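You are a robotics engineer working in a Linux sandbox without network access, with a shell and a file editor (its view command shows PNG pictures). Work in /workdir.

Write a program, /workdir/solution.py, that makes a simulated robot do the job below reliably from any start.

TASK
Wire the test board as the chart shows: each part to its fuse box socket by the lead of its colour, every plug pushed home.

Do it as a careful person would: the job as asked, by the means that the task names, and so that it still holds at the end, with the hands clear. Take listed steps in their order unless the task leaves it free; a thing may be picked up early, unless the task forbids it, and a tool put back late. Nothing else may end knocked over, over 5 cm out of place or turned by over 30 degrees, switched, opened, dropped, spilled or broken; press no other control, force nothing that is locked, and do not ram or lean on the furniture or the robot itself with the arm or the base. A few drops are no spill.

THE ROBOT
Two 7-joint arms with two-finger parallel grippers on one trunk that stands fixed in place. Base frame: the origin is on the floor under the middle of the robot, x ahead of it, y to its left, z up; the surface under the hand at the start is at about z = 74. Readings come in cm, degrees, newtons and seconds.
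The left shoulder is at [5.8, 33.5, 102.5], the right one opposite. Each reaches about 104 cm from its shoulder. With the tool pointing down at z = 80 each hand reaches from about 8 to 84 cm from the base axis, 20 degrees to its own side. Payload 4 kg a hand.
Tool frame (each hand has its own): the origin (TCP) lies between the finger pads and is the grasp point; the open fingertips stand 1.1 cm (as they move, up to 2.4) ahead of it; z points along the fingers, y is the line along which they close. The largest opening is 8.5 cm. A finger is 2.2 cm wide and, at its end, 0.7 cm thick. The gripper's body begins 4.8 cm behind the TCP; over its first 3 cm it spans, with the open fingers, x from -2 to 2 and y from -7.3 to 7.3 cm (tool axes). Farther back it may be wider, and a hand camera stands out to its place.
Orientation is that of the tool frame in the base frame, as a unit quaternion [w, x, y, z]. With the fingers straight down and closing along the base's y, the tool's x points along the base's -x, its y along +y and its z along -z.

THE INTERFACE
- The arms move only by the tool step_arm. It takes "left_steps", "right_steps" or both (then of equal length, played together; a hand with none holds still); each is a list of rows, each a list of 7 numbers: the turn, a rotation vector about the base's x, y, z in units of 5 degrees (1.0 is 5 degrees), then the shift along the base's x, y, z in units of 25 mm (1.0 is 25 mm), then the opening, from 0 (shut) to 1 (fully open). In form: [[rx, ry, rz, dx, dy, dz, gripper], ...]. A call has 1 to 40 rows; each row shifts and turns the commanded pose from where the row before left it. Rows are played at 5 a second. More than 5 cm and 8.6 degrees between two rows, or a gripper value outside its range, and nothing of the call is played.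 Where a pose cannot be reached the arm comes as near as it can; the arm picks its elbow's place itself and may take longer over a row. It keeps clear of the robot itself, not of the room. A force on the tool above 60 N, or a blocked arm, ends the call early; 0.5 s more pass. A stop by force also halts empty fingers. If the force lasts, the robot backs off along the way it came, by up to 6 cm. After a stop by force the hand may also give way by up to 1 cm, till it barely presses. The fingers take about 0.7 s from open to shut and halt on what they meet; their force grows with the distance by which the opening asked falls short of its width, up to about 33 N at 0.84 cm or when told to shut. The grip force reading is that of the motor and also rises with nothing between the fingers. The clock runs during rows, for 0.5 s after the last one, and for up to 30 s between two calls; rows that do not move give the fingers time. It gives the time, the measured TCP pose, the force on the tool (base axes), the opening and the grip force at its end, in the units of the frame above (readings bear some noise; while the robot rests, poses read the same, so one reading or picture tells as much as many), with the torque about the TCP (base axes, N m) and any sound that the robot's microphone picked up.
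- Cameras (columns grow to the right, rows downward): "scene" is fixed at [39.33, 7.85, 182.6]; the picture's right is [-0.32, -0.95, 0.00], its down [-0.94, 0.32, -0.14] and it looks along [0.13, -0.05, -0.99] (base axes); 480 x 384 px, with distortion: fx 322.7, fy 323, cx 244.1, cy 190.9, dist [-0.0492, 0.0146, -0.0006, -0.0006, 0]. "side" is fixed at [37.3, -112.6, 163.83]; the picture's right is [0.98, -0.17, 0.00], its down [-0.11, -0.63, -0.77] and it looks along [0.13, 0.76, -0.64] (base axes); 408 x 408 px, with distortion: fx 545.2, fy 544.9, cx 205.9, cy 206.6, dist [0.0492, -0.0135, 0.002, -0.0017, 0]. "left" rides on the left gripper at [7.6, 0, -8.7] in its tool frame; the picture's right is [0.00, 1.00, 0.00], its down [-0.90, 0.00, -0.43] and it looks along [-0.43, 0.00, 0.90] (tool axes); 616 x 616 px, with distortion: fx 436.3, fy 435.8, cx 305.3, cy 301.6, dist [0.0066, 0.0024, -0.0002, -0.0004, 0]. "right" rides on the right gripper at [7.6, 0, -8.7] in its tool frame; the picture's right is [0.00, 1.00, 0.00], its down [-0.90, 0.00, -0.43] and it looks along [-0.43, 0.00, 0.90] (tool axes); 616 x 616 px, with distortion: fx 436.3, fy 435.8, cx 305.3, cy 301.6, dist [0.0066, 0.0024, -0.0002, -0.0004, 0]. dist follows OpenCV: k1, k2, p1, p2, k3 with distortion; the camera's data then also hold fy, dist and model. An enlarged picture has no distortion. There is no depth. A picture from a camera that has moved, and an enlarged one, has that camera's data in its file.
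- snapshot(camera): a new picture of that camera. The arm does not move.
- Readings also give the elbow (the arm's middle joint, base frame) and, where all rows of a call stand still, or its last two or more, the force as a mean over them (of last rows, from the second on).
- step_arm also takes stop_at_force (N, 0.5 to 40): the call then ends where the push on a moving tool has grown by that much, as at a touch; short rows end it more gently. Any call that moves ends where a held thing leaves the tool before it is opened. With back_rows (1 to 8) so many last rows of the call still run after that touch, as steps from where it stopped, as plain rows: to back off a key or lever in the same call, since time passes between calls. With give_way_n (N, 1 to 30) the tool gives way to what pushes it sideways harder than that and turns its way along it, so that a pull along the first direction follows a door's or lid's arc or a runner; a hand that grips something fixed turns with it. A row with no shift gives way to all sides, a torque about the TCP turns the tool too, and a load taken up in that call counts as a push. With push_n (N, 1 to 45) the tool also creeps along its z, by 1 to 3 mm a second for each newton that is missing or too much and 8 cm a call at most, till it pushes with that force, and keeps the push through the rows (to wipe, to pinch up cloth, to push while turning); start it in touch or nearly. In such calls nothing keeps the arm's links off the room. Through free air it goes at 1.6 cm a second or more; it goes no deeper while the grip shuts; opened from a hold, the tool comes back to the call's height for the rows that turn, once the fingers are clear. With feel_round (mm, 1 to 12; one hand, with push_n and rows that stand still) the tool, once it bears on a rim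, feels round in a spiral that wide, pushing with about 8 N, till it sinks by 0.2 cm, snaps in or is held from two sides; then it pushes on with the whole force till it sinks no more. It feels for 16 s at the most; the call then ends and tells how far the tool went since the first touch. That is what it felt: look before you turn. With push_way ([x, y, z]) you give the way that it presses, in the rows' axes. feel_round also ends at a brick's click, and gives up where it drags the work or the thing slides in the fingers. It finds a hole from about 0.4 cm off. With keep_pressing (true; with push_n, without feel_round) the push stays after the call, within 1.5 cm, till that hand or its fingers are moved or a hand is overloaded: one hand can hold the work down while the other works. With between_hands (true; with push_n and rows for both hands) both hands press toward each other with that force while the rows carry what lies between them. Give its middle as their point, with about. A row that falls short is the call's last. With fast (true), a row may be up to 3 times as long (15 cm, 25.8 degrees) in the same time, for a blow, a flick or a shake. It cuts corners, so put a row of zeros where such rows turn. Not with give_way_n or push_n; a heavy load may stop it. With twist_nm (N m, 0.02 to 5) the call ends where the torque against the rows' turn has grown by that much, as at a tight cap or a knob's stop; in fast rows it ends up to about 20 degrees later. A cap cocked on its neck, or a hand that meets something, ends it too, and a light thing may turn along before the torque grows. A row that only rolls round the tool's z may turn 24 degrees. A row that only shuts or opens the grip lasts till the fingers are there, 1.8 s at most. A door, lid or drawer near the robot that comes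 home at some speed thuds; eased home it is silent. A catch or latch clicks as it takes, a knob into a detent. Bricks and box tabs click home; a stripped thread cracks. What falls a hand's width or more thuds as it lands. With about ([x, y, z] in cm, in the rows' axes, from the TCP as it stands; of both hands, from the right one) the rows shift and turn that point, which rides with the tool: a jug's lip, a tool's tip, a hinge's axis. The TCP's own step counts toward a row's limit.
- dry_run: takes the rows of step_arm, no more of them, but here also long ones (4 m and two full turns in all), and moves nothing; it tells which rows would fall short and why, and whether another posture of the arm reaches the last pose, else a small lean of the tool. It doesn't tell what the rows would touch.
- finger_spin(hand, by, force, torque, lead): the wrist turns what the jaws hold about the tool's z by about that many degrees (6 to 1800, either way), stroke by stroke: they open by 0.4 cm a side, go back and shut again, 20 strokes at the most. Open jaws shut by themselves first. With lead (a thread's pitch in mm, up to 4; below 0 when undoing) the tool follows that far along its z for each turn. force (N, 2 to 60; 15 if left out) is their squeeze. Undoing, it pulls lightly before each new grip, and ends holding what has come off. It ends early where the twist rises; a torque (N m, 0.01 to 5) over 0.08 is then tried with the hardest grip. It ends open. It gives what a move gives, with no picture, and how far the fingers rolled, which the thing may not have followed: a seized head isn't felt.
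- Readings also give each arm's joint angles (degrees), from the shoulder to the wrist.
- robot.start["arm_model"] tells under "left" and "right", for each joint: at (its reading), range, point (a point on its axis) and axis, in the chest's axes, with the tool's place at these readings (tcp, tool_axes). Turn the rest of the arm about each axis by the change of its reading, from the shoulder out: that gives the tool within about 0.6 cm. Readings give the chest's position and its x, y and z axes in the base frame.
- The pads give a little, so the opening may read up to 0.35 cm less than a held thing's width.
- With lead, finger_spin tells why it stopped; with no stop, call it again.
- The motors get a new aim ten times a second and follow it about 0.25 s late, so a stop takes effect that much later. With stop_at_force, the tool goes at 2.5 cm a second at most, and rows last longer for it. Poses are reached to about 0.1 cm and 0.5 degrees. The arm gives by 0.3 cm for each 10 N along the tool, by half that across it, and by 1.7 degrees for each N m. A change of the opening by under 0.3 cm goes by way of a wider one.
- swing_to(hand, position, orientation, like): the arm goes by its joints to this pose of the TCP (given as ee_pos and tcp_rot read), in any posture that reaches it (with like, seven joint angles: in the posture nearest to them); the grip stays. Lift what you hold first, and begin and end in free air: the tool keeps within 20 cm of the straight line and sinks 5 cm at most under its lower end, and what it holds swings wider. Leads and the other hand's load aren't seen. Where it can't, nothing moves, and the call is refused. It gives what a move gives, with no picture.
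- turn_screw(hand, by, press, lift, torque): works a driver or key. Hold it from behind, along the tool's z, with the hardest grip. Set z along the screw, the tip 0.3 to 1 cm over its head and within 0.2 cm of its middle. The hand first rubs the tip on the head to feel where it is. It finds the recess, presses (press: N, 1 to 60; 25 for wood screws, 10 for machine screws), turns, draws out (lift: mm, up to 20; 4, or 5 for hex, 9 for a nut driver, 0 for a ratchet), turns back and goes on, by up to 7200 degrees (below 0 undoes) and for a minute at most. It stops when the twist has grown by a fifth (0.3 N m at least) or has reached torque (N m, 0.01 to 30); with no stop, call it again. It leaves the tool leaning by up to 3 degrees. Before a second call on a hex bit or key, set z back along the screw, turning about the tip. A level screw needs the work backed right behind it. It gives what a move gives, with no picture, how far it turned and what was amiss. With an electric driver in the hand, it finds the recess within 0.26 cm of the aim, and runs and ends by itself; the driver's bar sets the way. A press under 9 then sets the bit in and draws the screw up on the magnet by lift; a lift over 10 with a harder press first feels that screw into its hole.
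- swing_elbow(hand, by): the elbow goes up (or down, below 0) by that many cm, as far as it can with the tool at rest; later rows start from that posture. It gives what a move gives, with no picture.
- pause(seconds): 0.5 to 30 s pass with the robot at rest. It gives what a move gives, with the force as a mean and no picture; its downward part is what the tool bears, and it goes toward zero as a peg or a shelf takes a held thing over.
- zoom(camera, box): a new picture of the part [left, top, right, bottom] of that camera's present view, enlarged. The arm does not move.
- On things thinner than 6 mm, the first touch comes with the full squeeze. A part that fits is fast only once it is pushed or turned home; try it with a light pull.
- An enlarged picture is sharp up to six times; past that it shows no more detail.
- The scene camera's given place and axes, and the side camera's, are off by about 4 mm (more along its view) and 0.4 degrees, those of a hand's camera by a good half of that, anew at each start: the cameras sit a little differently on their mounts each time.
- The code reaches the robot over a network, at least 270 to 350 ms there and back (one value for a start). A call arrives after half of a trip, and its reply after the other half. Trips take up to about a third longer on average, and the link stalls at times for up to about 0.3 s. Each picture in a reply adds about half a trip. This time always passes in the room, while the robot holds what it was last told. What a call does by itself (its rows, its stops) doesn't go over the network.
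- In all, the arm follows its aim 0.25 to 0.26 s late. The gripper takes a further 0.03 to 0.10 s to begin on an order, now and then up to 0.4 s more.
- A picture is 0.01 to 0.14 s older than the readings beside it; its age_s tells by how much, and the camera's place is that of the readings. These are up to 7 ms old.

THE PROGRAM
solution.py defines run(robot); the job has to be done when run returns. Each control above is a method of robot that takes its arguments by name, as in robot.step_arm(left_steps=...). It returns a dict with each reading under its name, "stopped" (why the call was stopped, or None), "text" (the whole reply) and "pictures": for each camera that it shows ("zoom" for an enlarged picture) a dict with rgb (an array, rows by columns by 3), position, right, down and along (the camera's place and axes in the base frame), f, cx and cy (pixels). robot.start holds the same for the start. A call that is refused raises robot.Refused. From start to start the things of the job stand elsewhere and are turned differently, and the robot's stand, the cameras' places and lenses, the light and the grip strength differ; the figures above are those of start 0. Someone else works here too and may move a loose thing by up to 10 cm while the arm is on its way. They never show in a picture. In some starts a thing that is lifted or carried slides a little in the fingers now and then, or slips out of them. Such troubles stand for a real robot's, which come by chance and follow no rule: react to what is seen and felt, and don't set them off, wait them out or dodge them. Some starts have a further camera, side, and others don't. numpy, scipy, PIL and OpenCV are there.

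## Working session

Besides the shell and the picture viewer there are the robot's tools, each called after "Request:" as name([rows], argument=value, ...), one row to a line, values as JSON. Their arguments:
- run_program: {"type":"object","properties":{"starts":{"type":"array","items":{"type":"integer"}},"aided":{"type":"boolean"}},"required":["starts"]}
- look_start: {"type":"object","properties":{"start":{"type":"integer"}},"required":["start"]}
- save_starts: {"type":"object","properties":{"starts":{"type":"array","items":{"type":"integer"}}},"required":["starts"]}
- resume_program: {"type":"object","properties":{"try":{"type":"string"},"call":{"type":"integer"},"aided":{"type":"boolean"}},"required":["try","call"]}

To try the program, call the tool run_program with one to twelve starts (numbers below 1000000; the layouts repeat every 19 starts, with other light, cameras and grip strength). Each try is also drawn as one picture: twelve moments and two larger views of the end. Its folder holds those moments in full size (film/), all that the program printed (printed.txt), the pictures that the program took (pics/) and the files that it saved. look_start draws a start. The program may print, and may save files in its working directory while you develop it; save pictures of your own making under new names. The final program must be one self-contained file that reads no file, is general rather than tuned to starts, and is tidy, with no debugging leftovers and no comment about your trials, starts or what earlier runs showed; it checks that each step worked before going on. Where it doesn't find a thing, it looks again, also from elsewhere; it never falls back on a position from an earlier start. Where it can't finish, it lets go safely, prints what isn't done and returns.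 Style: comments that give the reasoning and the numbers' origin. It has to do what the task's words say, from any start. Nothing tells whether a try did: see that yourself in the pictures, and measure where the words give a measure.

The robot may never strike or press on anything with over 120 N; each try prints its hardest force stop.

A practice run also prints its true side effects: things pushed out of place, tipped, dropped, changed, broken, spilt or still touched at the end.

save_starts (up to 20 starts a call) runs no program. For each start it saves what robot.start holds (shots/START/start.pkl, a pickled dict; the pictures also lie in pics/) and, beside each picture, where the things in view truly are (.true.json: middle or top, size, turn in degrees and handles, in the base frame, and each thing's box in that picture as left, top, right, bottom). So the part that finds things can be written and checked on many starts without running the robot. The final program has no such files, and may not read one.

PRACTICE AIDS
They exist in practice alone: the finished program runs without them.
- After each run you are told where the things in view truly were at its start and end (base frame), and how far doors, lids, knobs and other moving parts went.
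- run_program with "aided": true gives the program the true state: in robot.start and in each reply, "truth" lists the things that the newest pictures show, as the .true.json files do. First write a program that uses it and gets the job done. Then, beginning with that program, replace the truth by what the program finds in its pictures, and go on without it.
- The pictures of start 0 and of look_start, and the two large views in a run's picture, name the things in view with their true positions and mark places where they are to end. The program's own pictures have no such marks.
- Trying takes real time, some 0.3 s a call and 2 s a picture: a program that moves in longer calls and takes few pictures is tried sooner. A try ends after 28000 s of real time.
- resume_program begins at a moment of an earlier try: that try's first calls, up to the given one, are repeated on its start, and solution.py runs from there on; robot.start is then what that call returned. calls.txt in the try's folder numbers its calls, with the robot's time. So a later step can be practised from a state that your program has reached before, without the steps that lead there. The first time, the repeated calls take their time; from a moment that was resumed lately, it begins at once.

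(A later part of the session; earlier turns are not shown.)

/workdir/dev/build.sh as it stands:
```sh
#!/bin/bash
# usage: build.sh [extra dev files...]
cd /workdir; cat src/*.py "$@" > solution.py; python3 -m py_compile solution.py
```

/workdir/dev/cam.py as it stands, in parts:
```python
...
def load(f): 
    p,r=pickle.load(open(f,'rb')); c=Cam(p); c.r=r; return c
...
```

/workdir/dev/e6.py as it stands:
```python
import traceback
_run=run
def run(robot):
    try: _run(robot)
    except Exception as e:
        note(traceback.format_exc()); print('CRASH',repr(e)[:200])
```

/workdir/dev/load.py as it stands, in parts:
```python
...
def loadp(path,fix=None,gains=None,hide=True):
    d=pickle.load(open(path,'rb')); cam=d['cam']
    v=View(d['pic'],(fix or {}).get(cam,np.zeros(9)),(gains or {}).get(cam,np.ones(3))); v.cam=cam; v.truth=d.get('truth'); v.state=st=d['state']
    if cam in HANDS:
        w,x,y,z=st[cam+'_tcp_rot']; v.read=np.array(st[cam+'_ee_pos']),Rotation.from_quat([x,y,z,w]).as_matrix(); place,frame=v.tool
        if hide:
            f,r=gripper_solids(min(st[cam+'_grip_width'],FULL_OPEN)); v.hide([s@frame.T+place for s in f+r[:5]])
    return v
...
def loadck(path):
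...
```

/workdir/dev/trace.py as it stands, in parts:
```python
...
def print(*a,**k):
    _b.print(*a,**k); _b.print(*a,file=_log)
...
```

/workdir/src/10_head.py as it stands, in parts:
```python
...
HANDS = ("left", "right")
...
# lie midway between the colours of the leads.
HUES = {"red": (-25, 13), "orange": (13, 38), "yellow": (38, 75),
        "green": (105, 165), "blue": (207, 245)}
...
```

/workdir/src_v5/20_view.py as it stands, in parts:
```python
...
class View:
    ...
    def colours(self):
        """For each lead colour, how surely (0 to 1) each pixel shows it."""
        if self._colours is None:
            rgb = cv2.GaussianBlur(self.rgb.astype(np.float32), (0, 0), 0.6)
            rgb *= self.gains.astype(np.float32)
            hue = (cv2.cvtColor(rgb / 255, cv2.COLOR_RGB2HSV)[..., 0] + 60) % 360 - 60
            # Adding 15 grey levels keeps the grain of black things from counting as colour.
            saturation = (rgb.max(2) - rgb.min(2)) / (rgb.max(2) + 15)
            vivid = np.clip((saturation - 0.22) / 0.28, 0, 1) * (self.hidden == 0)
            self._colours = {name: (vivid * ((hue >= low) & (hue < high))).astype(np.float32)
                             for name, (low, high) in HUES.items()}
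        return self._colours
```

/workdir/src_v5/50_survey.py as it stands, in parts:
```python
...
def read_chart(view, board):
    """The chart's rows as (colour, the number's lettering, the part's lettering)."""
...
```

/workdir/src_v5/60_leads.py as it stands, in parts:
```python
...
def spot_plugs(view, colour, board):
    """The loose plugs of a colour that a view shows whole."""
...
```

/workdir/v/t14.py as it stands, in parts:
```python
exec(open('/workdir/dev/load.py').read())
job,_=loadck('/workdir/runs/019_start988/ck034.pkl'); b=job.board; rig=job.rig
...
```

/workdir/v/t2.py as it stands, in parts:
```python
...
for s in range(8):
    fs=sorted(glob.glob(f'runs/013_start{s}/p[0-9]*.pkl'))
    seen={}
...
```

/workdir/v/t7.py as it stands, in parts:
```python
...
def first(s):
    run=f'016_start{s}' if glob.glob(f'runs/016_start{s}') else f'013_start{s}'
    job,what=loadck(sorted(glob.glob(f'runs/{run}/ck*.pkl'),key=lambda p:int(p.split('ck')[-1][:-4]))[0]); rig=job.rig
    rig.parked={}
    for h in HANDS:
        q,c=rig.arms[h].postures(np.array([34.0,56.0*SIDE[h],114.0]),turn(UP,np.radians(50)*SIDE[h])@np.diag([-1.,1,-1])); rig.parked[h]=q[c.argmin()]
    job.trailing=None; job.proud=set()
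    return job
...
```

View /tmp/a.png

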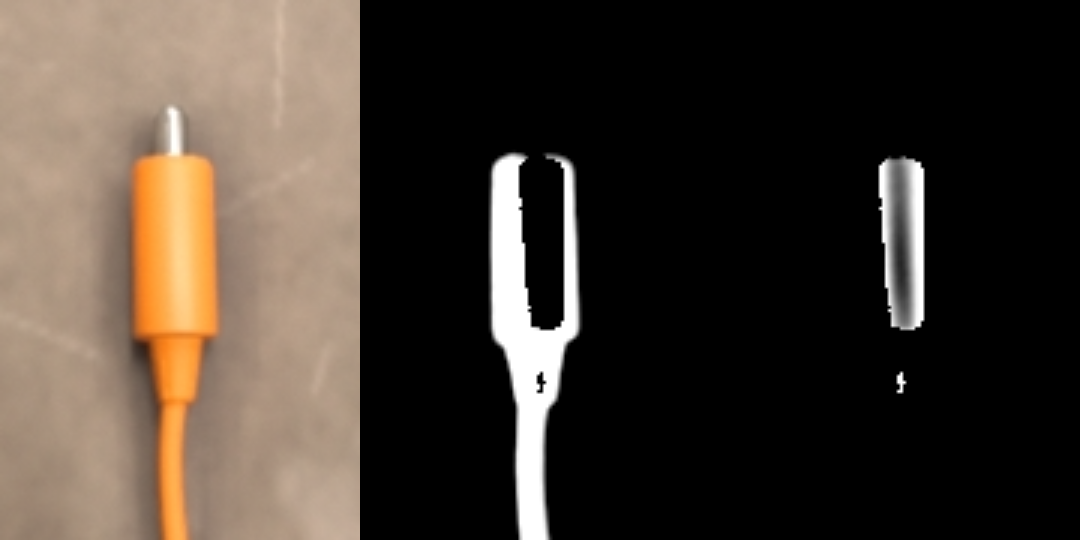

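```bash
cd /workdir; cat > v/t15.py <<'EOF'
exec(open('/workdir/dev/load.py').read())
import os
tiles=[]
runs=sorted(glob.glob('runs/019_*'))+sorted(glob.glob('runs/018_*'))+sorted(glob.glob('runs/017_*'))
for d in runs:
    ck=sorted(glob.glob(d+'/ck*.pkl'))[0]; job,_=loadck(ck); rig=job.rig
    fs=[f for f in sorted(glob.glob(d+'/p[0-9]*.pkl')) if int(f[-7:-4])>24][:30]
    H={}
    for f in fs:
        v=loadp(f,rig.fix,rig.gains)
        if v.cam not in HANDS or v.focal[0]>600: continue
        raw=cv2.GaussianBlur(v.rgb.astype(np.float32),(0,0),.6); rgb=raw*v.gains.astype(np.float32)
        hue=(cv2.cvtColor(rgb/255,cv2.COLOR_RGB2HSV)[...,0]+60)%360-60; sat=(rgb.max(2)-rgb.min(2))/(rgb.max(2)+15)
        clip=raw.max(2)>=250; ok=(sat>.2)&(v.hidden==0)
        for c in (0,1):
            m=ok&(clip==c); H[c]=H.get(c,0)+np.histogram2d(sat[m],hue[m],bins=(80,130),range=((.2,1),(-30,100)))[0]
    img=np.zeros((80,130,3)); img[...,1]=np.log1p(H[0]); img[...,2]=np.log1p(H[1])*1.3; img[...,0]=img[...,1]*.5
    img=cv2.resize(np.clip(img*40,0,255).astype(np.uint8)[::-1],None,fx=2,fy=2,interpolation=0)
    for h in (-25,13,38,75): img[::3,(h+30)*2]=255
    cv2.putText(img,d[14:]+' %.2f'%(rig.gains['left'][2]/rig.gains['left'][0]),(2,12),0,.45,(0,255,255)); tiles.append(img)
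while len(tiles)%6: tiles.append(tiles[0]*0)
cv2.imwrite('/tmp/a.png',np.vstack([np.hstack(tiles[i:i+6]) for i in range(0,len(tiles),6)]))
EOF
python3 v/t15.py
```

```text
(no output)
```

View /tmp/a.png

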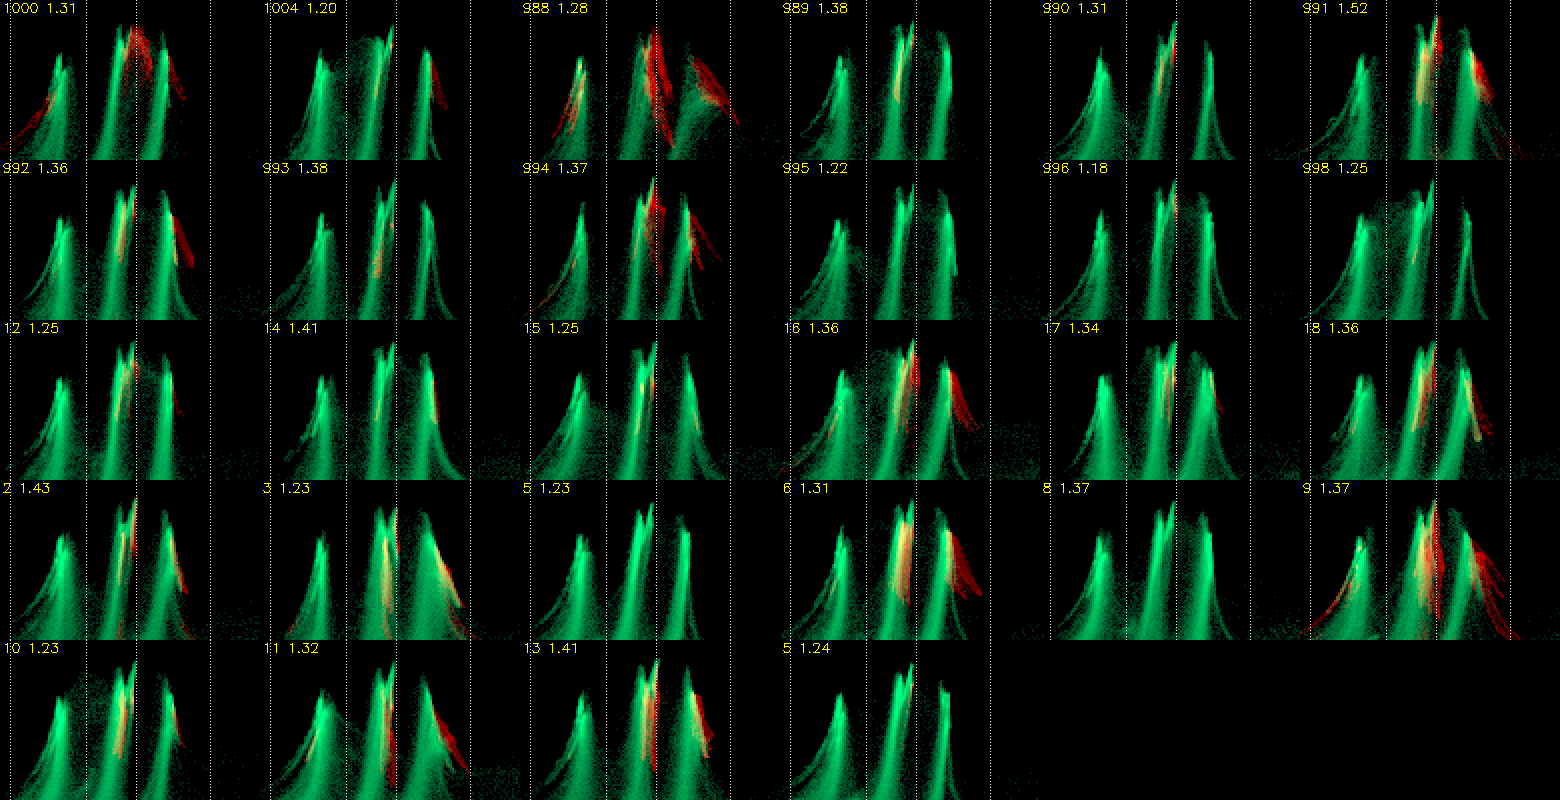

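```bash
cd /workdir; cp src/10_head.py /tmp/old_head.py; cp src/20_view.py /tmp/old_view.py; python3 - <<'EOF'
def sub(p,*pairs):
    s=open(p).read()
    for a,b in pairs:
        assert s.count(a)==1,(p,a,s.count(a))
        s=s.replace(a,b)
    open(p,'w').write(s)
sub('src/10_head.py',('"red": (-25, 13), "orange": (13, 38), "yellow": (38, 75)','"red": (-30, 13), "orange": (13, 41), "yellow": (41, 80)'))
sub('src/20_view.py',('''            rgb *= self.gains.astype(np.float32)
            hue = (cv2.cvtColor(rgb / 255, cv2.COLOR_RGB2HSV)[..., 0] + 60) % 360 - 60
''','''            clipped = rgb[..., 0] > 246
            rgb *= self.gains.astype(np.float32)
            hue = (cv2.cvtColor(rgb / 255, cv2.COLOR_RGB2HSV)[..., 0] + 60) % 360 - 60
            # Where red is at its ceiling only green still grows with the light, so orange looks yellower.
            hue -= 8.5 * (clipped & (hue > 30))
'''))
EOF
cat > v/t16.py <<'EOF'
exec(open('/workdir/dev/load.py').read())
import sys
old={}; exec(open('/tmp/old_head.py').read()+open('/tmp/old_view.py').read(),old)
runs=sorted(glob.glob('runs/019_*'))+['runs/018_start%d'%i for i in (9,6,3,16)]
for d in runs[int(sys.argv[1])::2]:
    ck=sorted(glob.glob(d+'/ck*.pkl'))[0]; job,_=loadck(ck); rig=job.rig; b=job.board
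    fs=[f for f in sorted(glob.glob(d+'/p[0-9]*.pkl'))]; n=int(ck[-7:-4]); res={0:[0,0,0],1:[0,0,0]}
    chart=[f for f in fs if int(f[-7:-4])<=n][-5]
    try: rows=[r[0] for r in read_chart(loadp(chart,rig.fix,rig.gains),b)]
    except Failed as e: rows=e
    for f in [f for f in fs if int(f[-7:-4])>int(chart[-7:-4])][:14]:
        for k in (0,1):
            v=loadp(f,rig.fix,rig.gains)
            if v.focal[0]>600: continue
            if k==0: v._colours=old['View'].colours(v)
            for i,c in enumerate(('red','orange','yellow')): res[k][i]+=len(spot_plugs(v,c,b))
    print(d[5:],'old',res[0],'new',res[1],rows,flush=True)
EOF
(python3 v/t16.py 0 > /tmp/o0 2>&1 &); python3 v/t16.py 1; sleep 15; cat /tmp/o0
```

```text
019_start1004 old [8, 5, 6] new [8, 5, 6] ['green', 'blue', 'yellow', 'orange', 'red']
019_start989 old [6, 11, 4] new [6, 11, 4] ['green', 'blue', 'yellow', 'orange', 'red']
019_start991 old [7, 10, 10] new [7, 10, 10] ['green', 'blue', 'yellow', 'orange', 'red']
019_start993 old [4, 6, 5] new [4, 6, 5] ['green', 'blue', 'yellow', 'orange', 'red']
019_start995 old [7, 10, 8] new [7, 10, 8] ['green', 'blue', 'yellow', 'orange', 'red']
019_start998 old [10, 10, 3] new [10, 10, 3] ['green', 'blue', 'yellow', 'orange', 'red']
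018_start6 old [7, 12, 8] new [7, 12, 8] ['green', 'blue', 'yellow', 'orange', 'red']
018_start16 old [9, 4, 7] new [9, 4, 7] ['green', 'blue', 'yellow', 'orange', 'red']
019_start1000 old [6, 10, 4] new [6, 10, 4] ['green', 'blue', 'yellow', 'orange', 'red']
019_start988 old [4, 4, 2] new [4, 5, 3] ['green', 'blue', 'yellow', 'orange', 'red']
019_start990 old [9, 6, 6] new [9, 6, 6] ['green', 'blue', 'yellow', 'orange', 'red']
019_start992 old [8, 10, 9] new [8, 10, 9] ['green', 'blue', 'yellow', 'orange', 'red']
019_start994 old [3, 5, 6] new [3, 6, 6] ['green', 'blue', 'yellow', 'orange', 'red']
019_start996 old [7, 10, 10] new [7, 10, 10] ['green', 'blue', 'yellow', 'orange', 'red']
018_start9 old [8, 11, 6] new [8, 11, 6] ['green', 'blue', 'yellow', 'orange', 'red']
018_start3 old [7, 10, 10] new [7, 10, 10] ['green', 'blue', 'yellow', 'orange', 'red']
```

```bash
cd /workdir; dev/build.sh dev/trace.py dev/e6.py; cp -r src src_v6
```

```text
(no output)
```

Request:
run_program(starts=[988,1008,1009,1010,1011,1012,1013,1014,1015,1017,1019,1023], aided=false)

```text
start 988: the program ran to its end; ended at 1008 s after 520 calls; force stops 0; side effects: none; picture: runs/020_start988/film.png
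truly, at the start (base frame, cm): blue lead middle [47.8, 16.3, 74.3]; blue bullet plug middle [48.5, 33.4, 74.6], turned 177.0 degrees; blue bullet plug middle [47.2, -0.9, 74.6], turned -2.0 degrees; green lead middle [46.7, -25.8, 74.4]; green bullet plug middle [51.0, -9.2, 74.6], turned -15.0 degrees; green bullet plug middle [41.9, -42.3, 74.6], turned 164.0 degrees; orange lead middle [42.0, 9.5, 74.3]; orange bullet plug middle [42.9, 26.7, 74.6], turned 177.0 degrees; orange bullet plug middle [41.2, -7.6, 74.6], turned -2.0 degrees; yellow lead middle [52.5, 16.0, 74.3]; yellow bullet plug middle [52.9, 33.2, 74.6], turned 178.0 degrees; yellow bullet plug middle [52.1, -1.2, 74.6], turned -1.0 degrees; red lead middle [46.7, -32.4, 74.3]; red bullet plug middle [47.3, -15.3, 74.6], turned -2.0 degrees; red bullet plug middle [46.0, -49.6, 74.6], turned 177.0 degrees
truly, at the end (base frame, cm): blue lead middle [68.6, 9.7, 83.8]; blue bullet plug middle [70.6, 20.1, 78.4], turned 108.0 degrees; blue bullet plug middle [61.9, -1.0, 78.9], turned -178.0 degrees; green lead middle [69.3, 7.9, 80.6]; green bullet plug middle [61.9, 3.0, 78.9], turned 40.0 degrees; green bullet plug middle [70.5, 7.5, 78.3], turned 85.0 degrees; orange lead middle [70.5, -9.0, 82.0]; orange bullet plug middle [70.5, -5.0, 78.3], turned 72.0 degrees; orange bullet plug middle [61.9, -9.0, 78.9], turned 145.0 degrees; yellow lead middle [69.0, -13.2, 80.8]; yellow bullet plug middle [70.5, -17.5, 78.3], turned 50.0 degrees; yellow bullet plug middle [61.9, -5.0, 78.9], turned 157.0 degrees; red lead middle [69.9, -19.5, 82.9]; red bullet plug middle [61.9, -13.0, 78.9], turned 78.0 degrees; red bullet plug middle [70.5, -30.0, 78.3], turned -161.0 degrees
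board at [61.92 -4.98 74.04], turned 0.1 degrees; sockets fit to 0.13 px
wiring in the order orange, green, yellow, blue, red
orange lead: a cable lies too close to the plug
all five leads are wired

start 1008: the program ran to its end; ended at 1031 s after 530 calls; force stops 0; side effects: none; picture: runs/020_start1008/film.png
truly, at the start (base frame, cm): blue lead middle [42.7, 21.2, 74.3]; blue bullet plug middle [43.9, 38.3, 74.6], turned 176.0 degrees; blue bullet plug middle [41.6, 4.0, 74.6], turned -3.0 degrees; green lead middle [48.3, -19.7, 74.3]; green bullet plug middle [46.3, -2.6, 74.6], turned 7.0 degrees; green bullet plug middle [50.2, -36.7, 74.6], turned -174.0 degrees; orange lead middle [36.1, 10.5, 74.3]; orange bullet plug middle [36.1, 27.7, 74.6], turned 180.0 degrees; orange bullet plug middle [36.2, -6.7, 74.6], turned 1.0 degrees; yellow lead middle [49.4, 26.5, 74.3]; yellow bullet plug middle [52.2, 43.5, 74.6], turned 170.0 degrees; yellow bullet plug middle [46.8, 9.5, 74.6], turned -8.0 degrees; red lead middle [44.0, -28.2, 74.3]; red bullet plug middle [42.7, -11.1, 74.6], turned 5.0 degrees; red bullet plug middle [45.1, -45.3, 74.6], turned -177.0 degrees
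truly, at the end (base frame, cm): blue lead middle [62.6, 14.8, 85.2]; blue bullet plug middle [65.5, 25.0, 78.3], turned 4.0 degrees; blue bullet plug middle [56.9, 4.0, 78.9], turned -178.0 degrees; green lead middle [65.3, 11.0, 80.5]; green bullet plug middle [56.9, 8.0, 78.9], turned 58.0 degrees; green bullet plug middle [65.5, 12.5, 78.3], turned 42.0 degrees; orange lead middle [65.6, -4.0, 81.8]; orange bullet plug middle [65.6, 0.0, 78.4], turned 56.0 degrees; orange bullet plug middle [56.9, -4.0, 78.9], turned 162.0 degrees; yellow lead middle [64.6, -7.4, 80.6]; yellow bullet plug middle [65.6, -12.5, 78.4], turned 60.0 degrees; yellow bullet plug middle [56.9, 0.0, 78.9], turned 173.0 degrees; red lead middle [60.2, -16.8, 85.9]; red bullet plug middle [56.9, -8.0, 78.9], turned 99.0 degrees; red bullet plug middle [65.6, -24.9, 78.3], turned -106.0 degrees
board at [56.9   0.02 74.05], turned -0.0 degrees; sockets fit to 0.11 px
looking at the chart again: the chart's lettering does not match the board's
wiring in the order orange, green, yellow, blue, red
orange lead: a cable lies too close to the plug
all five leads are wired

start 1009: the program ran to its end; ended at 1148 s after 581 calls; force stops 0; side effects: none; picture: runs/020_start1009/film.png
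truly, at the start (base frame, cm): blue lead middle [40.5, 9.6, 74.6]; blue bullet plug middle [50.1, 23.4, 74.7], turned 134.0 degrees; blue bullet plug middle [36.8, -6.6, 74.6], turned -1.0 degrees; green lead middle [44.9, -36.9, 74.3]; green bullet plug middle [42.2, -20.0, 74.6], turned 10.0 degrees; green bullet plug middle [47.5, -53.9, 74.6], turned -172.0 degrees; orange lead middle [38.0, 21.2, 74.3]; orange bullet plug middle [37.5, 38.2, 74.6], turned -177.0 degrees; orange bullet plug middle [39.6, 4.3, 74.6], turned 10.0 degrees; yellow lead middle [45.6, 10.7, 74.3]; yellow bullet plug middle [45.3, 27.9, 74.6], turned -178.0 degrees; yellow bullet plug middle [46.3, -6.5, 74.6], turned 3.0 degrees; red lead middle [38.7, -36.6, 74.3]; red bullet plug middle [37.1, -19.6, 74.6], turned 6.0 degrees; red bullet plug middle [40.1, -53.8, 74.6], turned -175.0 degrees; wiring chart middle [88.4, -2.2, 87.3], turned -92.0 degrees
truly, at the end (base frame, cm): blue lead middle [58.4, 4.6, 84.4]; blue bullet plug middle [60.5, 15.0, 78.3], turned 91.0 degrees; blue bullet plug middle [51.9, -6.0, 78.9], turned -154.0 degrees; green lead middle [58.9, -1.7, 82.8]; green bullet plug middle [51.9, -2.0, 78.9], turned 99.0 degrees; green bullet plug middle [60.5, 2.5, 78.3], turned 179.0 degrees; orange lead middle [60.4, -13.7, 81.1]; orange bullet plug middle [60.5, -10.0, 78.3], turned 81.0 degrees; orange bullet plug middle [51.9, -14.0, 78.9], turned 138.0 degrees; yellow lead middle [59.5, -17.1, 80.7]; yellow bullet plug middle [60.5, -22.5, 78.3], turned 76.0 degrees; yellow bullet plug middle [51.9, -10.0, 78.9], turned 179.0 degrees; red lead middle [59.6, -25.3, 84.7]; red bullet plug middle [51.9, -18.0, 78.9], turned 101.0 degrees; red bullet plug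 middle [60.5, -35.0, 78.3], turned 133.0 degrees
board at [ 51.91 -10.    74.04], turned 0.0 degrees; sockets fit to 0.08 px
wiring in the order green, blue, orange, yellow, red
orange lead: the hand has no room at the plug
yellow lead: the hand has no room at the plug
yellow lead: the fingers have no room at the plug
red lead: the fingers met something beside the plug
all five leads are wired

start 1010: the program ran to its end; ended at 1254 s after 600 calls; force stops 0; side effects: none; picture: runs/020_start1010/film.png
truly, at the start (base frame, cm): blue lead middle [41.8, 30.2, 74.3]; blue bullet plug middle [41.2, 47.4, 74.6], turned -178.0 degrees; blue bullet plug middle [42.4, 13.1, 74.6], turned 3.0 degrees; green lead middle [38.0, -17.7, 74.3]; green bullet plug middle [38.7, -0.6, 74.6], turned -2.0 degrees; green bullet plug middle [37.1, -34.9, 74.6], turned 177.0 degrees; orange lead middle [36.6, 26.8, 74.3]; orange bullet plug middle [35.9, 44.0, 74.6], turned -178.0 degrees; orange bullet plug middle [37.4, 9.6, 74.6], turned 3.0 degrees; yellow lead middle [43.6, 21.9, 74.3]; yellow bullet plug middle [40.1, 38.7, 74.7], turned -160.0 degrees; yellow bullet plug middle [46.5, 5.1, 74.6], turned 11.0 degrees; red lead middle [48.4, -20.2, 74.3]; red bullet plug middle [50.1, -3.1, 74.6], turned -6.0 degrees; red bullet plug middle [46.4, -37.2, 74.6], turned 173.0 degrees
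truly, at the end (base frame, cm): blue lead middle [62.8, 19.7, 84.9]; blue bullet plug middle [65.5, 30.0, 78.3], turned 75.0 degrees; blue bullet plug middle [56.9, 9.0, 78.9], turned -178.0 degrees; green lead middle [57.8, 14.3, 81.2]; green bullet plug middle [56.9, 13.0, 78.9], turned 55.0 degrees; green bullet plug middle [65.5, 17.5, 78.3], turned 40.0 degrees; orange lead middle [64.9, 0.6, 81.0]; orange bullet plug middle [65.5, 5.0, 78.3], turned 69.0 degrees; orange bullet plug middle [56.9, 1.0, 78.9], turned 99.0 degrees; yellow lead middle [63.7, -3.3, 80.1]; yellow bullet plug middle [65.5, -7.5, 78.3], turned 67.0 degrees; yellow bullet plug middle [56.9, 5.0, 78.9], turned 90.0 degrees; red lead middle [65.0, -10.2, 81.9]; red bullet plug middle [56.9, -3.0, 78.9], turned 99.0 degrees; red bullet plug middle [65.5, -20.0, 78.3], turned 106.0 degrees
board at [56.93  5.   73.98], turned 0.1 degrees; sockets fit to 0.09 px
wiring in the order orange, yellow, red, green, blue
orange lead: the hand has no room at the plug
red lead: the hand has no room at the plug
red lead: the hand has no room at the plug
all five leads are wired

start 1011: the program ran to its end; ended at 1090 s after 552 calls; force stops 0; side effects: none; picture: runs/020_start1011/film.png
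truly, at the start (base frame, cm): blue lead middle [51.9, 29.3, 74.3]; blue bullet plug middle [54.6, 46.3, 74.6], turned -8.0 degrees; blue bullet plug middle [48.4, 12.5, 74.6], turned 166.0 degrees; green lead middle [46.5, -23.9, 74.3]; green bullet plug middle [51.6, -7.5, 74.6], turned -17.0 degrees; green bullet plug middle [41.2, -40.2, 74.6], turned 162.0 degrees; orange lead middle [40.9, 23.8, 74.3]; orange bullet plug middle [39.6, 40.9, 74.6], turned -176.0 degrees; orange bullet plug middle [42.4, 6.7, 74.6], turned 5.0 degrees; yellow lead middle [51.0, 18.4, 74.4]; yellow bullet plug middle [51.2, 35.5, 74.6], turned -1.0 degrees; yellow bullet plug middle [50.3, 1.3, 74.6], turned 178.0 degrees; red lead middle [45.6, -12.2, 74.3]; red bullet plug middle [45.7, 5.0, 74.6], turned -1.0 degrees; red bullet plug middle [45.3, -29.3, 74.6], turned 178.0 degrees
truly, at the end (base frame, cm): blue lead middle [68.6, 14.5, 84.1]; blue bullet plug middle [70.5, 25.0, 78.3], turned 1.0 degrees; blue bullet plug middle [61.9, 4.0, 78.9], turned -176.0 degrees; green lead middle [62.8, 9.6, 85.4]; green bullet plug middle [61.9, 8.0, 78.9], turned 29.0 degrees; green bullet plug middle [70.5, 12.5, 78.3], turned 12.0 degrees; orange lead middle [70.4, -3.6, 81.5]; orange bullet plug middle [70.5, 0.0, 78.3], turned 74.0 degrees; orange bullet plug middle [61.9, -4.0, 78.9], turned 162.0 degrees; yellow lead middle [68.7, -6.2, 81.8]; yellow bullet plug middle [70.6, -12.5, 78.4], turned -176.0 degrees; yellow bullet plug middle [61.9, 0.0, 78.9], turned 161.0 degrees; red lead middle [68.1, -15.6, 86.3]; red bullet plug middle [61.9, -8.0, 78.9], turned 0.0 degrees; red bullet plug middle [70.5, -25.0, 78.3], turned -179.0 degrees
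board at [61.91  0.04 74.  ], turned -0.0 degrees; sockets fit to 0.11 px
wiring in the order orange, yellow, red, green, blue
yellow lead: the plug did not snap home
red lead: a cable lies too close to the plug
all five leads are wired

start 1012: the program ran to its end; ended at 967 s after 476 calls; force stops 0; side effects: none; picture: runs/020_start1012/film.png
truly, at the start (base frame, cm): blue lead middle [38.4, 25.2, 74.3]; blue bullet plug middle [38.7, 42.4, 74.6], turned 179.0 degrees; blue bullet plug middle [38.3, 8.1, 74.6], turned 0.0 degrees; green lead middle [44.6, -26.8, 74.3]; green bullet plug middle [44.4, -9.7, 74.6], turned 1.0 degrees; green bullet plug middle [44.6, -44.0, 74.6], turned 180.0 degrees; orange lead middle [30.1, 20.8, 74.3]; orange bullet plug middle [29.8, 37.9, 74.6], turned -179.0 degrees; orange bullet plug middle [30.6, 3.6, 74.6], turned 2.0 degrees; yellow lead middle [43.4, 25.8, 74.3]; yellow bullet plug middle [44.8, 42.9, 74.6], turned 175.0 degrees; yellow bullet plug middle [42.0, 8.7, 74.6], turned -4.0 degrees; red lead middle [37.8, -16.7, 74.3]; red bullet plug middle [43.8, -0.6, 74.6], turned -20.0 degrees; red bullet plug middle [31.6, -32.7, 74.6], turned 158.0 degrees
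truly, at the end (base frame, cm): blue lead middle [57.6, 14.8, 85.2]; blue bullet plug middle [60.5, 25.0, 78.3], turned 0.0 degrees; blue bullet plug middle [51.9, 4.0, 78.9], turned -173.0 degrees; green lead middle [60.5, 8.8, 81.2]; green bullet plug middle [51.9, 8.0, 78.9], turned 56.0 degrees; green bullet plug middle [60.5, 12.5, 78.3], turned 15.0 degrees; orange lead middle [60.3, -3.4, 81.1]; orange bullet plug middle [60.5, 0.0, 78.3], turned -108.0 degrees; orange bullet plug middle [51.9, -4.0, 78.9], turned 111.0 degrees; yellow lead middle [59.2, -7.9, 80.9]; yellow bullet plug middle [60.5, -12.5, 78.3], turned 30.0 degrees; yellow bullet plug middle [51.9, 0.0, 78.9], turned 177.0 degrees; red lead middle [55.0, -16.9, 86.0]; red bullet plug middle [51.9, -8.0, 78.9], turned 102.0 degrees; red bullet plug middle [60.5, -25.0, 78.3], turned -36.0 degrees
board at [51.91 -0.02 74.06], turned 0.0 degrees; sockets fit to 0.09 px
wiring in the order orange, green, yellow, blue, red
orange lead: no arm has room to take the plug
all five leads are wired

start 1013: the program ran to its end; ended at 1023 s after 513 calls; force stops 0; side effects: none; picture: runs/020_start1013/film.png
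truly, at the start (base frame, cm): blue lead middle [33.2, 15.5, 74.3]; blue bullet plug middle [36.2, 32.4, 74.6], turned 170.0 degrees; blue bullet plug middle [30.3, -1.4, 74.6], turned -9.0 degrees; green lead middle [42.8, -23.0, 74.3]; green bullet plug middle [41.6, -5.8, 74.6], turned 4.0 degrees; green bullet plug middle [43.9, -40.1, 74.6], turned -177.0 degrees; orange lead middle [32.2, 26.6, 74.4]; orange bullet plug middle [30.2, 43.7, 74.6], turned -174.0 degrees; orange bullet plug middle [34.3, 9.6, 74.7], turned 3.0 degrees; yellow lead middle [42.6, 21.2, 74.3]; yellow bullet plug middle [45.7, 38.1, 74.6], turned 169.0 degrees; yellow bullet plug middle [39.6, 4.3, 74.6], turned -10.0 degrees; red lead middle [34.7, -20.4, 74.3]; red bullet plug middle [37.4, -3.5, 74.6], turned -9.0 degrees; red bullet plug middle [31.7, -37.4, 74.6], turned 170.0 degrees
truly, at the end (base frame, cm): blue lead middle [57.4, 14.8, 85.2]; blue bullet plug middle [60.5, 25.0, 78.3], turned 7.0 degrees; blue bullet plug middle [51.9, 4.0, 78.9], turned -176.0 degrees; green lead middle [60.5, 8.3, 81.3]; green bullet plug middle [52.0, 8.1, 79.0], turned 55.0 degrees; green bullet plug middle [60.6, 12.4, 78.4], turned 12.0 degrees; orange lead middle [60.0, -4.8, 80.9]; orange bullet plug middle [60.6, 0.0, 78.3], turned 38.0 degrees; orange bullet plug middle [51.9, -4.0, 78.9], turned 101.0 degrees; yellow lead middle [60.5, -6.1, 81.8]; yellow bullet plug middle [60.5, -12.5, 78.3], turned 29.0 degrees; yellow bullet plug middle [51.9, 0.0, 78.9], turned -175.0 degrees; red lead middle [58.6, -14.9, 85.6]; red bullet plug middle [51.9, -8.0, 78.9], turned 98.0 degrees; red bullet plug middle [60.5, -25.0, 78.3], turned 178.0 degrees
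board at [51.91  0.03 74.03], turned 0.0 degrees; sockets fit to 0.13 px
wiring in the order orange, green, yellow, blue, red
orange lead: no arm has room to take the plug
orange lead: the hand has no room at the plug
all five leads are wired

start 1014: the program ran to its end; ended at 1069 s after 522 calls; force stops 0; side effects: none; picture: runs/020_start1014/film.png
truly, at the start (base frame, cm): blue lead middle [34.5, 16.5, 74.3]; blue bullet plug middle [34.6, 33.7, 74.6], turned 179.0 degrees; blue bullet plug middle [34.5, -0.6, 74.6], turned 0.0 degrees; green lead middle [50.3, -26.9, 74.3]; green bullet plug middle [46.4, -10.2, 74.6], turned 14.0 degrees; green bullet plug middle [54.2, -43.6, 74.6], turned -167.0 degrees; orange lead middle [39.2, 23.6, 74.3]; orange bullet plug middle [38.6, 40.8, 74.6], turned -178.0 degrees; orange bullet plug middle [39.9, 6.4, 74.6], turned 3.0 degrees; yellow lead middle [49.2, 24.5, 74.3]; yellow bullet plug middle [53.7, 41.0, 74.6], turned 158.0 degrees; yellow bullet plug middle [45.5, 7.7, 74.6], turned -14.0 degrees; red lead middle [50.0, -17.4, 74.4]; red bullet plug middle [46.8, -0.6, 74.6], turned 12.0 degrees; red bullet plug middle [53.6, -34.1, 74.7], turned -156.0 degrees
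truly, at the end (base frame, cm): blue lead middle [62.3, 15.0, 85.1]; blue bullet plug middle [65.5, 25.0, 78.3], turned 13.0 degrees; blue bullet plug middle [56.9, 4.0, 78.9], turned -171.0 degrees; green lead middle [57.8, 9.5, 80.7]; green bullet plug middle [56.9, 8.0, 78.9], turned 33.0 degrees; green bullet plug middle [65.5, 12.5, 78.3], turned 76.0 degrees; orange lead middle [65.1, -4.7, 81.7]; orange bullet plug middle [65.5, 0.0, 78.3], turned 61.0 degrees; orange bullet plug middle [56.9, -4.0, 78.9], turned 101.0 degrees; yellow lead middle [64.8, -4.3, 81.4]; yellow bullet plug middle [65.5, -12.5, 78.3], turned 15.0 degrees; yellow bullet plug middle [56.9, 0.0, 78.9], turned 93.0 degrees; red lead middle [64.6, -15.7, 80.9]; red bullet plug middle [56.9, -8.0, 78.9], turned 100.0 degrees; red bullet plug middle [65.5, -25.0, 78.3], turned -161.0 degrees
board at [56.9   0.06 74.05], turned 0.1 degrees; sockets fit to 0.10 px
wiring in the order orange, yellow, red, green, blue
orange lead: the hand has no room at the plug
red lead: a cable lies too close to the plug
all five leads are wired

start 1015: the program ran to its end; ended at 1081 s after 527 calls; force stops 0; side effects: none; picture: runs/020_start1015/film.png
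truly, at the start (base frame, cm): blue lead middle [37.4, 17.0, 74.3]; blue bullet plug middle [38.3, 34.2, 74.6], turned 177.0 degrees; blue bullet plug middle [36.6, -0.1, 74.6], turned -2.0 degrees; green lead middle [33.0, -23.0, 74.3]; green bullet plug middle [32.1, -5.9, 74.6], turned 3.0 degrees; green bullet plug middle [33.8, -40.2, 74.6], turned -179.0 degrees; orange lead middle [41.9, 27.3, 74.3]; orange bullet plug middle [40.4, 44.4, 74.6], turned 7.0 degrees; orange bullet plug middle [41.7, 10.1, 74.6], turned 175.0 degrees; yellow lead middle [44.3, 7.5, 74.3]; yellow bullet plug middle [44.7, 24.6, 74.6], turned 178.0 degrees; yellow bullet plug middle [43.9, -9.7, 74.6], turned -2.0 degrees; red lead middle [37.1, -17.3, 74.3]; red bullet plug middle [39.7, -0.5, 74.6], turned -2.0 degrees; red bullet plug middle [31.2, -33.3, 74.6], turned 151.0 degrees; wiring chart middle [87.5, 1.1, 87.3], turned -88.0 degrees
truly, at the end (base frame, cm): blue lead middle [58.7, 9.5, 83.5]; blue bullet plug middle [60.5, 20.0, 78.3], turned 117.0 degrees; blue bullet plug middle [51.9, -1.0, 78.9], turned 172.0 degrees; green lead middle [60.4, 4.0, 80.7]; green bullet plug middle [51.9, 3.0, 78.9], turned 13.0 degrees; green bullet plug middle [60.5, 7.5, 78.3], turned 55.0 degrees; orange lead middle [59.9, -9.5, 81.0]; orange bullet plug middle [60.5, -5.0, 78.3], turned 67.0 degrees; orange bullet plug middle [51.9, -9.0, 78.9], turned 79.0 degrees; yellow lead middle [58.9, -12.9, 80.2]; yellow bullet plug middle [60.5, -17.5, 78.3], turned 74.0 degrees; yellow bullet plug middle [51.9, -5.0, 78.9], turned 95.0 degrees; red lead middle [54.0, -21.9, 85.6]; red bullet plug middle [51.9, -13.0, 78.9], turned 97.0 degrees; red bullet plug middle [60.5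, -30.0, 78.3], turned -71.0 degrees
board at [51.9  -5.   74.03], turned -0.0 degrees; sockets fit to 0.10 px
wiring in the order orange, yellow, red, green, blue
orange lead: the hand has no room at the plug
yellow lead: the hand has no room at the plug
red lead: a cable lies too close to the plug
all five leads are wired

start 1017: the program ran to its end; ended at 1110 s after 558 calls; force stops 0; side effects: none; picture: runs/020_start1017/film.png
truly, at the start (base frame, cm): blue lead middle [42.6, 15.7, 74.3]; blue bullet plug middle [43.9, 32.9, 74.6], turned 175.0 degrees; blue bullet plug middle [41.3, -1.4, 74.6], turned -4.0 degrees; green lead middle [50.7, -25.2, 74.3]; green bullet plug middle [50.3, -8.0, 74.6], turned 2.0 degrees; green bullet plug middle [50.9, -42.4, 74.6], turned -180.0 degrees; orange lead middle [37.2, 6.1, 74.3]; orange bullet plug middle [37.9, 23.2, 74.6], turned 177.0 degrees; orange bullet plug middle [36.7, -11.1, 74.6], turned -1.0 degrees; yellow lead middle [49.1, 16.9, 74.3]; yellow bullet plug middle [49.0, 34.1, 74.6], turned -180.0 degrees; yellow bullet plug middle [49.4, -0.3, 74.6], turned 1.0 degrees; red lead middle [35.6, -21.9, 74.3]; red bullet plug middle [35.6, -4.7, 74.6], turned 0.0 degrees; red bullet plug middle [35.4, -39.1, 74.6], turned 179.0 degrees
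truly, at the end (base frame, cm): blue lead middle [63.6, 4.6, 83.6]; blue bullet plug middle [65.5, 15.0, 78.3], turned 112.0 degrees; blue bullet plug middle [56.9, -6.0, 78.9], turned -176.0 degrees; green lead middle [64.4, 2.8, 80.4]; green bullet plug middle [56.9, -2.0, 78.9], turned 35.0 degrees; green bullet plug middle [65.5, 2.6, 78.3], turned 106.0 degrees; orange lead middle [65.1, -14.5, 81.4]; orange bullet plug middle [65.5, -10.0, 78.3], turned 56.0 degrees; orange bullet plug middle [56.9, -14.0, 78.9], turned 124.0 degrees; yellow lead middle [65.1, -15.9, 81.2]; yellow bullet plug middle [65.5, -22.5, 78.3], turned 110.0 degrees; yellow bullet plug middle [56.9, -10.0, 78.9], turned 143.0 degrees; red lead middle [63.5, -25.0, 85.7]; red bullet plug middle [56.9, -18.0, 78.9], turned 80.0 degrees; red bullet plug middle [65.5, -35.0, 78.3], turned -175.0 degrees
board at [56.9  -9.97 74.04], turned -0.0 degrees; sockets fit to 0.09 px
looking at the chart again: the chart's lettering does not match the board's
wiring in the order orange, green, yellow, blue, red
orange lead: a cable lies too close to the plug
green lead: the hand has no room at the plug
green lead: the fingers have no room at the plug
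all five leads are wired

start 1019: the program ran to its end; ended at 1090 s after 532 calls; force stops 0; side effects: none; picture: runs/020_start1019/film.png
truly, at the start (base frame, cm): blue lead middle [39.2, 8.6, 74.3]; blue bullet plug middle [39.9, 25.7, 74.6], turned -13.0 degrees; blue bullet plug middle [40.9, -8.5, 74.6], turned -176.0 degrees; green lead middle [55.9, -23.8, 74.3]; green bullet plug middle [56.2, -6.6, 74.6], turned -1.0 degrees; green bullet plug middle [55.9, -41.0, 74.6], turned 179.0 degrees; orange lead middle [42.8, 21.0, 74.3]; orange bullet plug middle [42.5, 38.1, 74.6], turned 178.0 degrees; orange bullet plug middle [41.6, 3.9, 74.6], turned -12.0 degrees; yellow lead middle [52.8, 19.7, 74.3]; yellow bullet plug middle [52.9, 36.8, 74.6], turned 179.0 degrees; yellow bullet plug middle [52.8, 2.5, 74.6], turned 1.0 degrees; red lead middle [48.5, -20.4, 74.3]; red bullet plug middle [49.1, -3.2, 74.6], turned -2.0 degrees; red bullet plug middle [47.7, -37.6, 74.6], turned 177.0 degrees
truly, at the end (base frame, cm): blue lead middle [68.4, 9.6, 83.7]; blue bullet plug middle [70.6, 20.1, 78.4], turned 133.0 degrees; blue bullet plug middle [61.9, -1.0, 78.9], turned 174.0 degrees; green lead middle [64.8, 3.4, 80.8]; green bullet plug middle [61.9, 3.0, 78.9], turned 36.0 degrees; green bullet plug middle [70.5, 7.5, 78.3], turned 102.0 degrees; orange lead middle [70.5, -8.9, 81.3]; orange bullet plug middle [70.6, -5.0, 78.3], turned 65.0 degrees; orange bullet plug middle [62.0, -9.0, 79.0], turned 145.0 degrees; yellow lead middle [70.3, -11.0, 81.3]; yellow bullet plug middle [70.6, -17.5, 78.3], turned 142.0 degrees; yellow bullet plug middle [61.9, -5.0, 79.0], turned 156.0 degrees; red lead middle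 [69.7, -21.0, 81.2]; red bullet plug middle [61.9, -13.0, 78.9], turned 75.0 degrees; red bullet plug middle [70.6, -30.0, 78.4], turned 114.0 degrees
board at [61.93 -4.99 74.03], turned 0.0 degrees; sockets fit to 0.08 px
wiring in the order orange, green, yellow, blue, red
orange lead: a cable lies too close to the plug
green lead: the hand has no room at the plug
green lead: the fingers have no room at the plug
red lead: no arm has room to take the plug
all five leads are wired

start 1023: the program ran to its end; ended at 1705 s after 811 calls; force stops 0; side effects: none; picture: runs/020_start1023/film.png
truly, at the start (base frame, cm): blue lead middle [46.1, 14.8, 74.3]; blue bullet plug middle [46.5, 32.0, 74.6], turned -1.0 degrees; blue bullet plug middle [45.6, -2.3, 74.6], turned 178.0 degrees; green lead middle [42.8, -33.6, 74.3]; green bullet plug middle [43.0, -16.4, 74.6], turned 0.0 degrees; green bullet plug middle [42.5, -50.7, 74.6], turned 178.0 degrees; orange lead middle [32.4, 1.0, 74.3]; orange bullet plug middle [34.5, 18.0, 74.6], turned 173.0 degrees; orange bullet plug middle [30.6, -16.1, 74.6], turned -4.0 degrees; yellow lead middle [40.6, 9.5, 74.3]; yellow bullet plug middle [44.3, 26.2, 74.6], turned -9.0 degrees; yellow bullet plug middle [35.9, -7.1, 74.6], turned 161.0 degrees; red lead middle [33.2, -25.8, 74.3]; red bullet plug middle [32.0, -8.7, 74.6], turned 2.0 degrees; red bullet plug middle [34.6, -42.9, 74.6], turned -176.0 degrees
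truly, at the end (base frame, cm): blue lead middle [54.1, 6.5, 81.9]; blue bullet plug middle [51.9, -5.9, 78.9], turned 10.0 degrees; blue bullet plug middle [60.5, 15.0, 78.3], turned -70.0 degrees; green lead middle [54.8, -1.6, 80.7]; green bullet plug middle [51.9, -2.0, 78.9], turned 101.0 degrees; green bullet plug middle [60.5, 2.5, 78.3], turned 124.0 degrees; orange lead middle [57.3, -13.4, 80.6]; orange bullet plug middle [60.5, -10.0, 78.3], turned -166.0 degrees; orange bullet plug middle [51.9, -14.0, 78.9], turned 178.0 degrees; yellow lead middle [60.5, -15.5, 81.5]; yellow bullet plug middle [60.5, -22.5, 78.3], turned 124.0 degrees; yellow bullet plug middle [51.9, -10.0, 78.9], turned -178.0 degrees; red lead middle [53.3, -27.2, 82.8]; red bullet plug middle [60.5, -35.0, 78.3], turned -172.0 degrees; red bullet plug middle [51.9, -18.0, 78.9], turned -88.0 degrees
board at [51.94 -9.98 74.03], turned 0.0 degrees; sockets fit to 0.10 px
wiring in the order green, blue, orange, yellow, red
blue lead: the hand has no room at the plug
blue lead: the fingers have no room at the plug
blue lead: no arm has room to take the plug
blue lead: the hand has no room at the plug
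blue lead: the fingers have no room at the plug
orange lead: a cable lies too close to the plug
orange lead: a cable lies too close to the plug
orange lead: the plug did not snap home
yellow lead: no arm has room to take the plug
yellow lead: no arm has room to take the plug
red lead: there is no clear way for the plug
all five leads are wired
```

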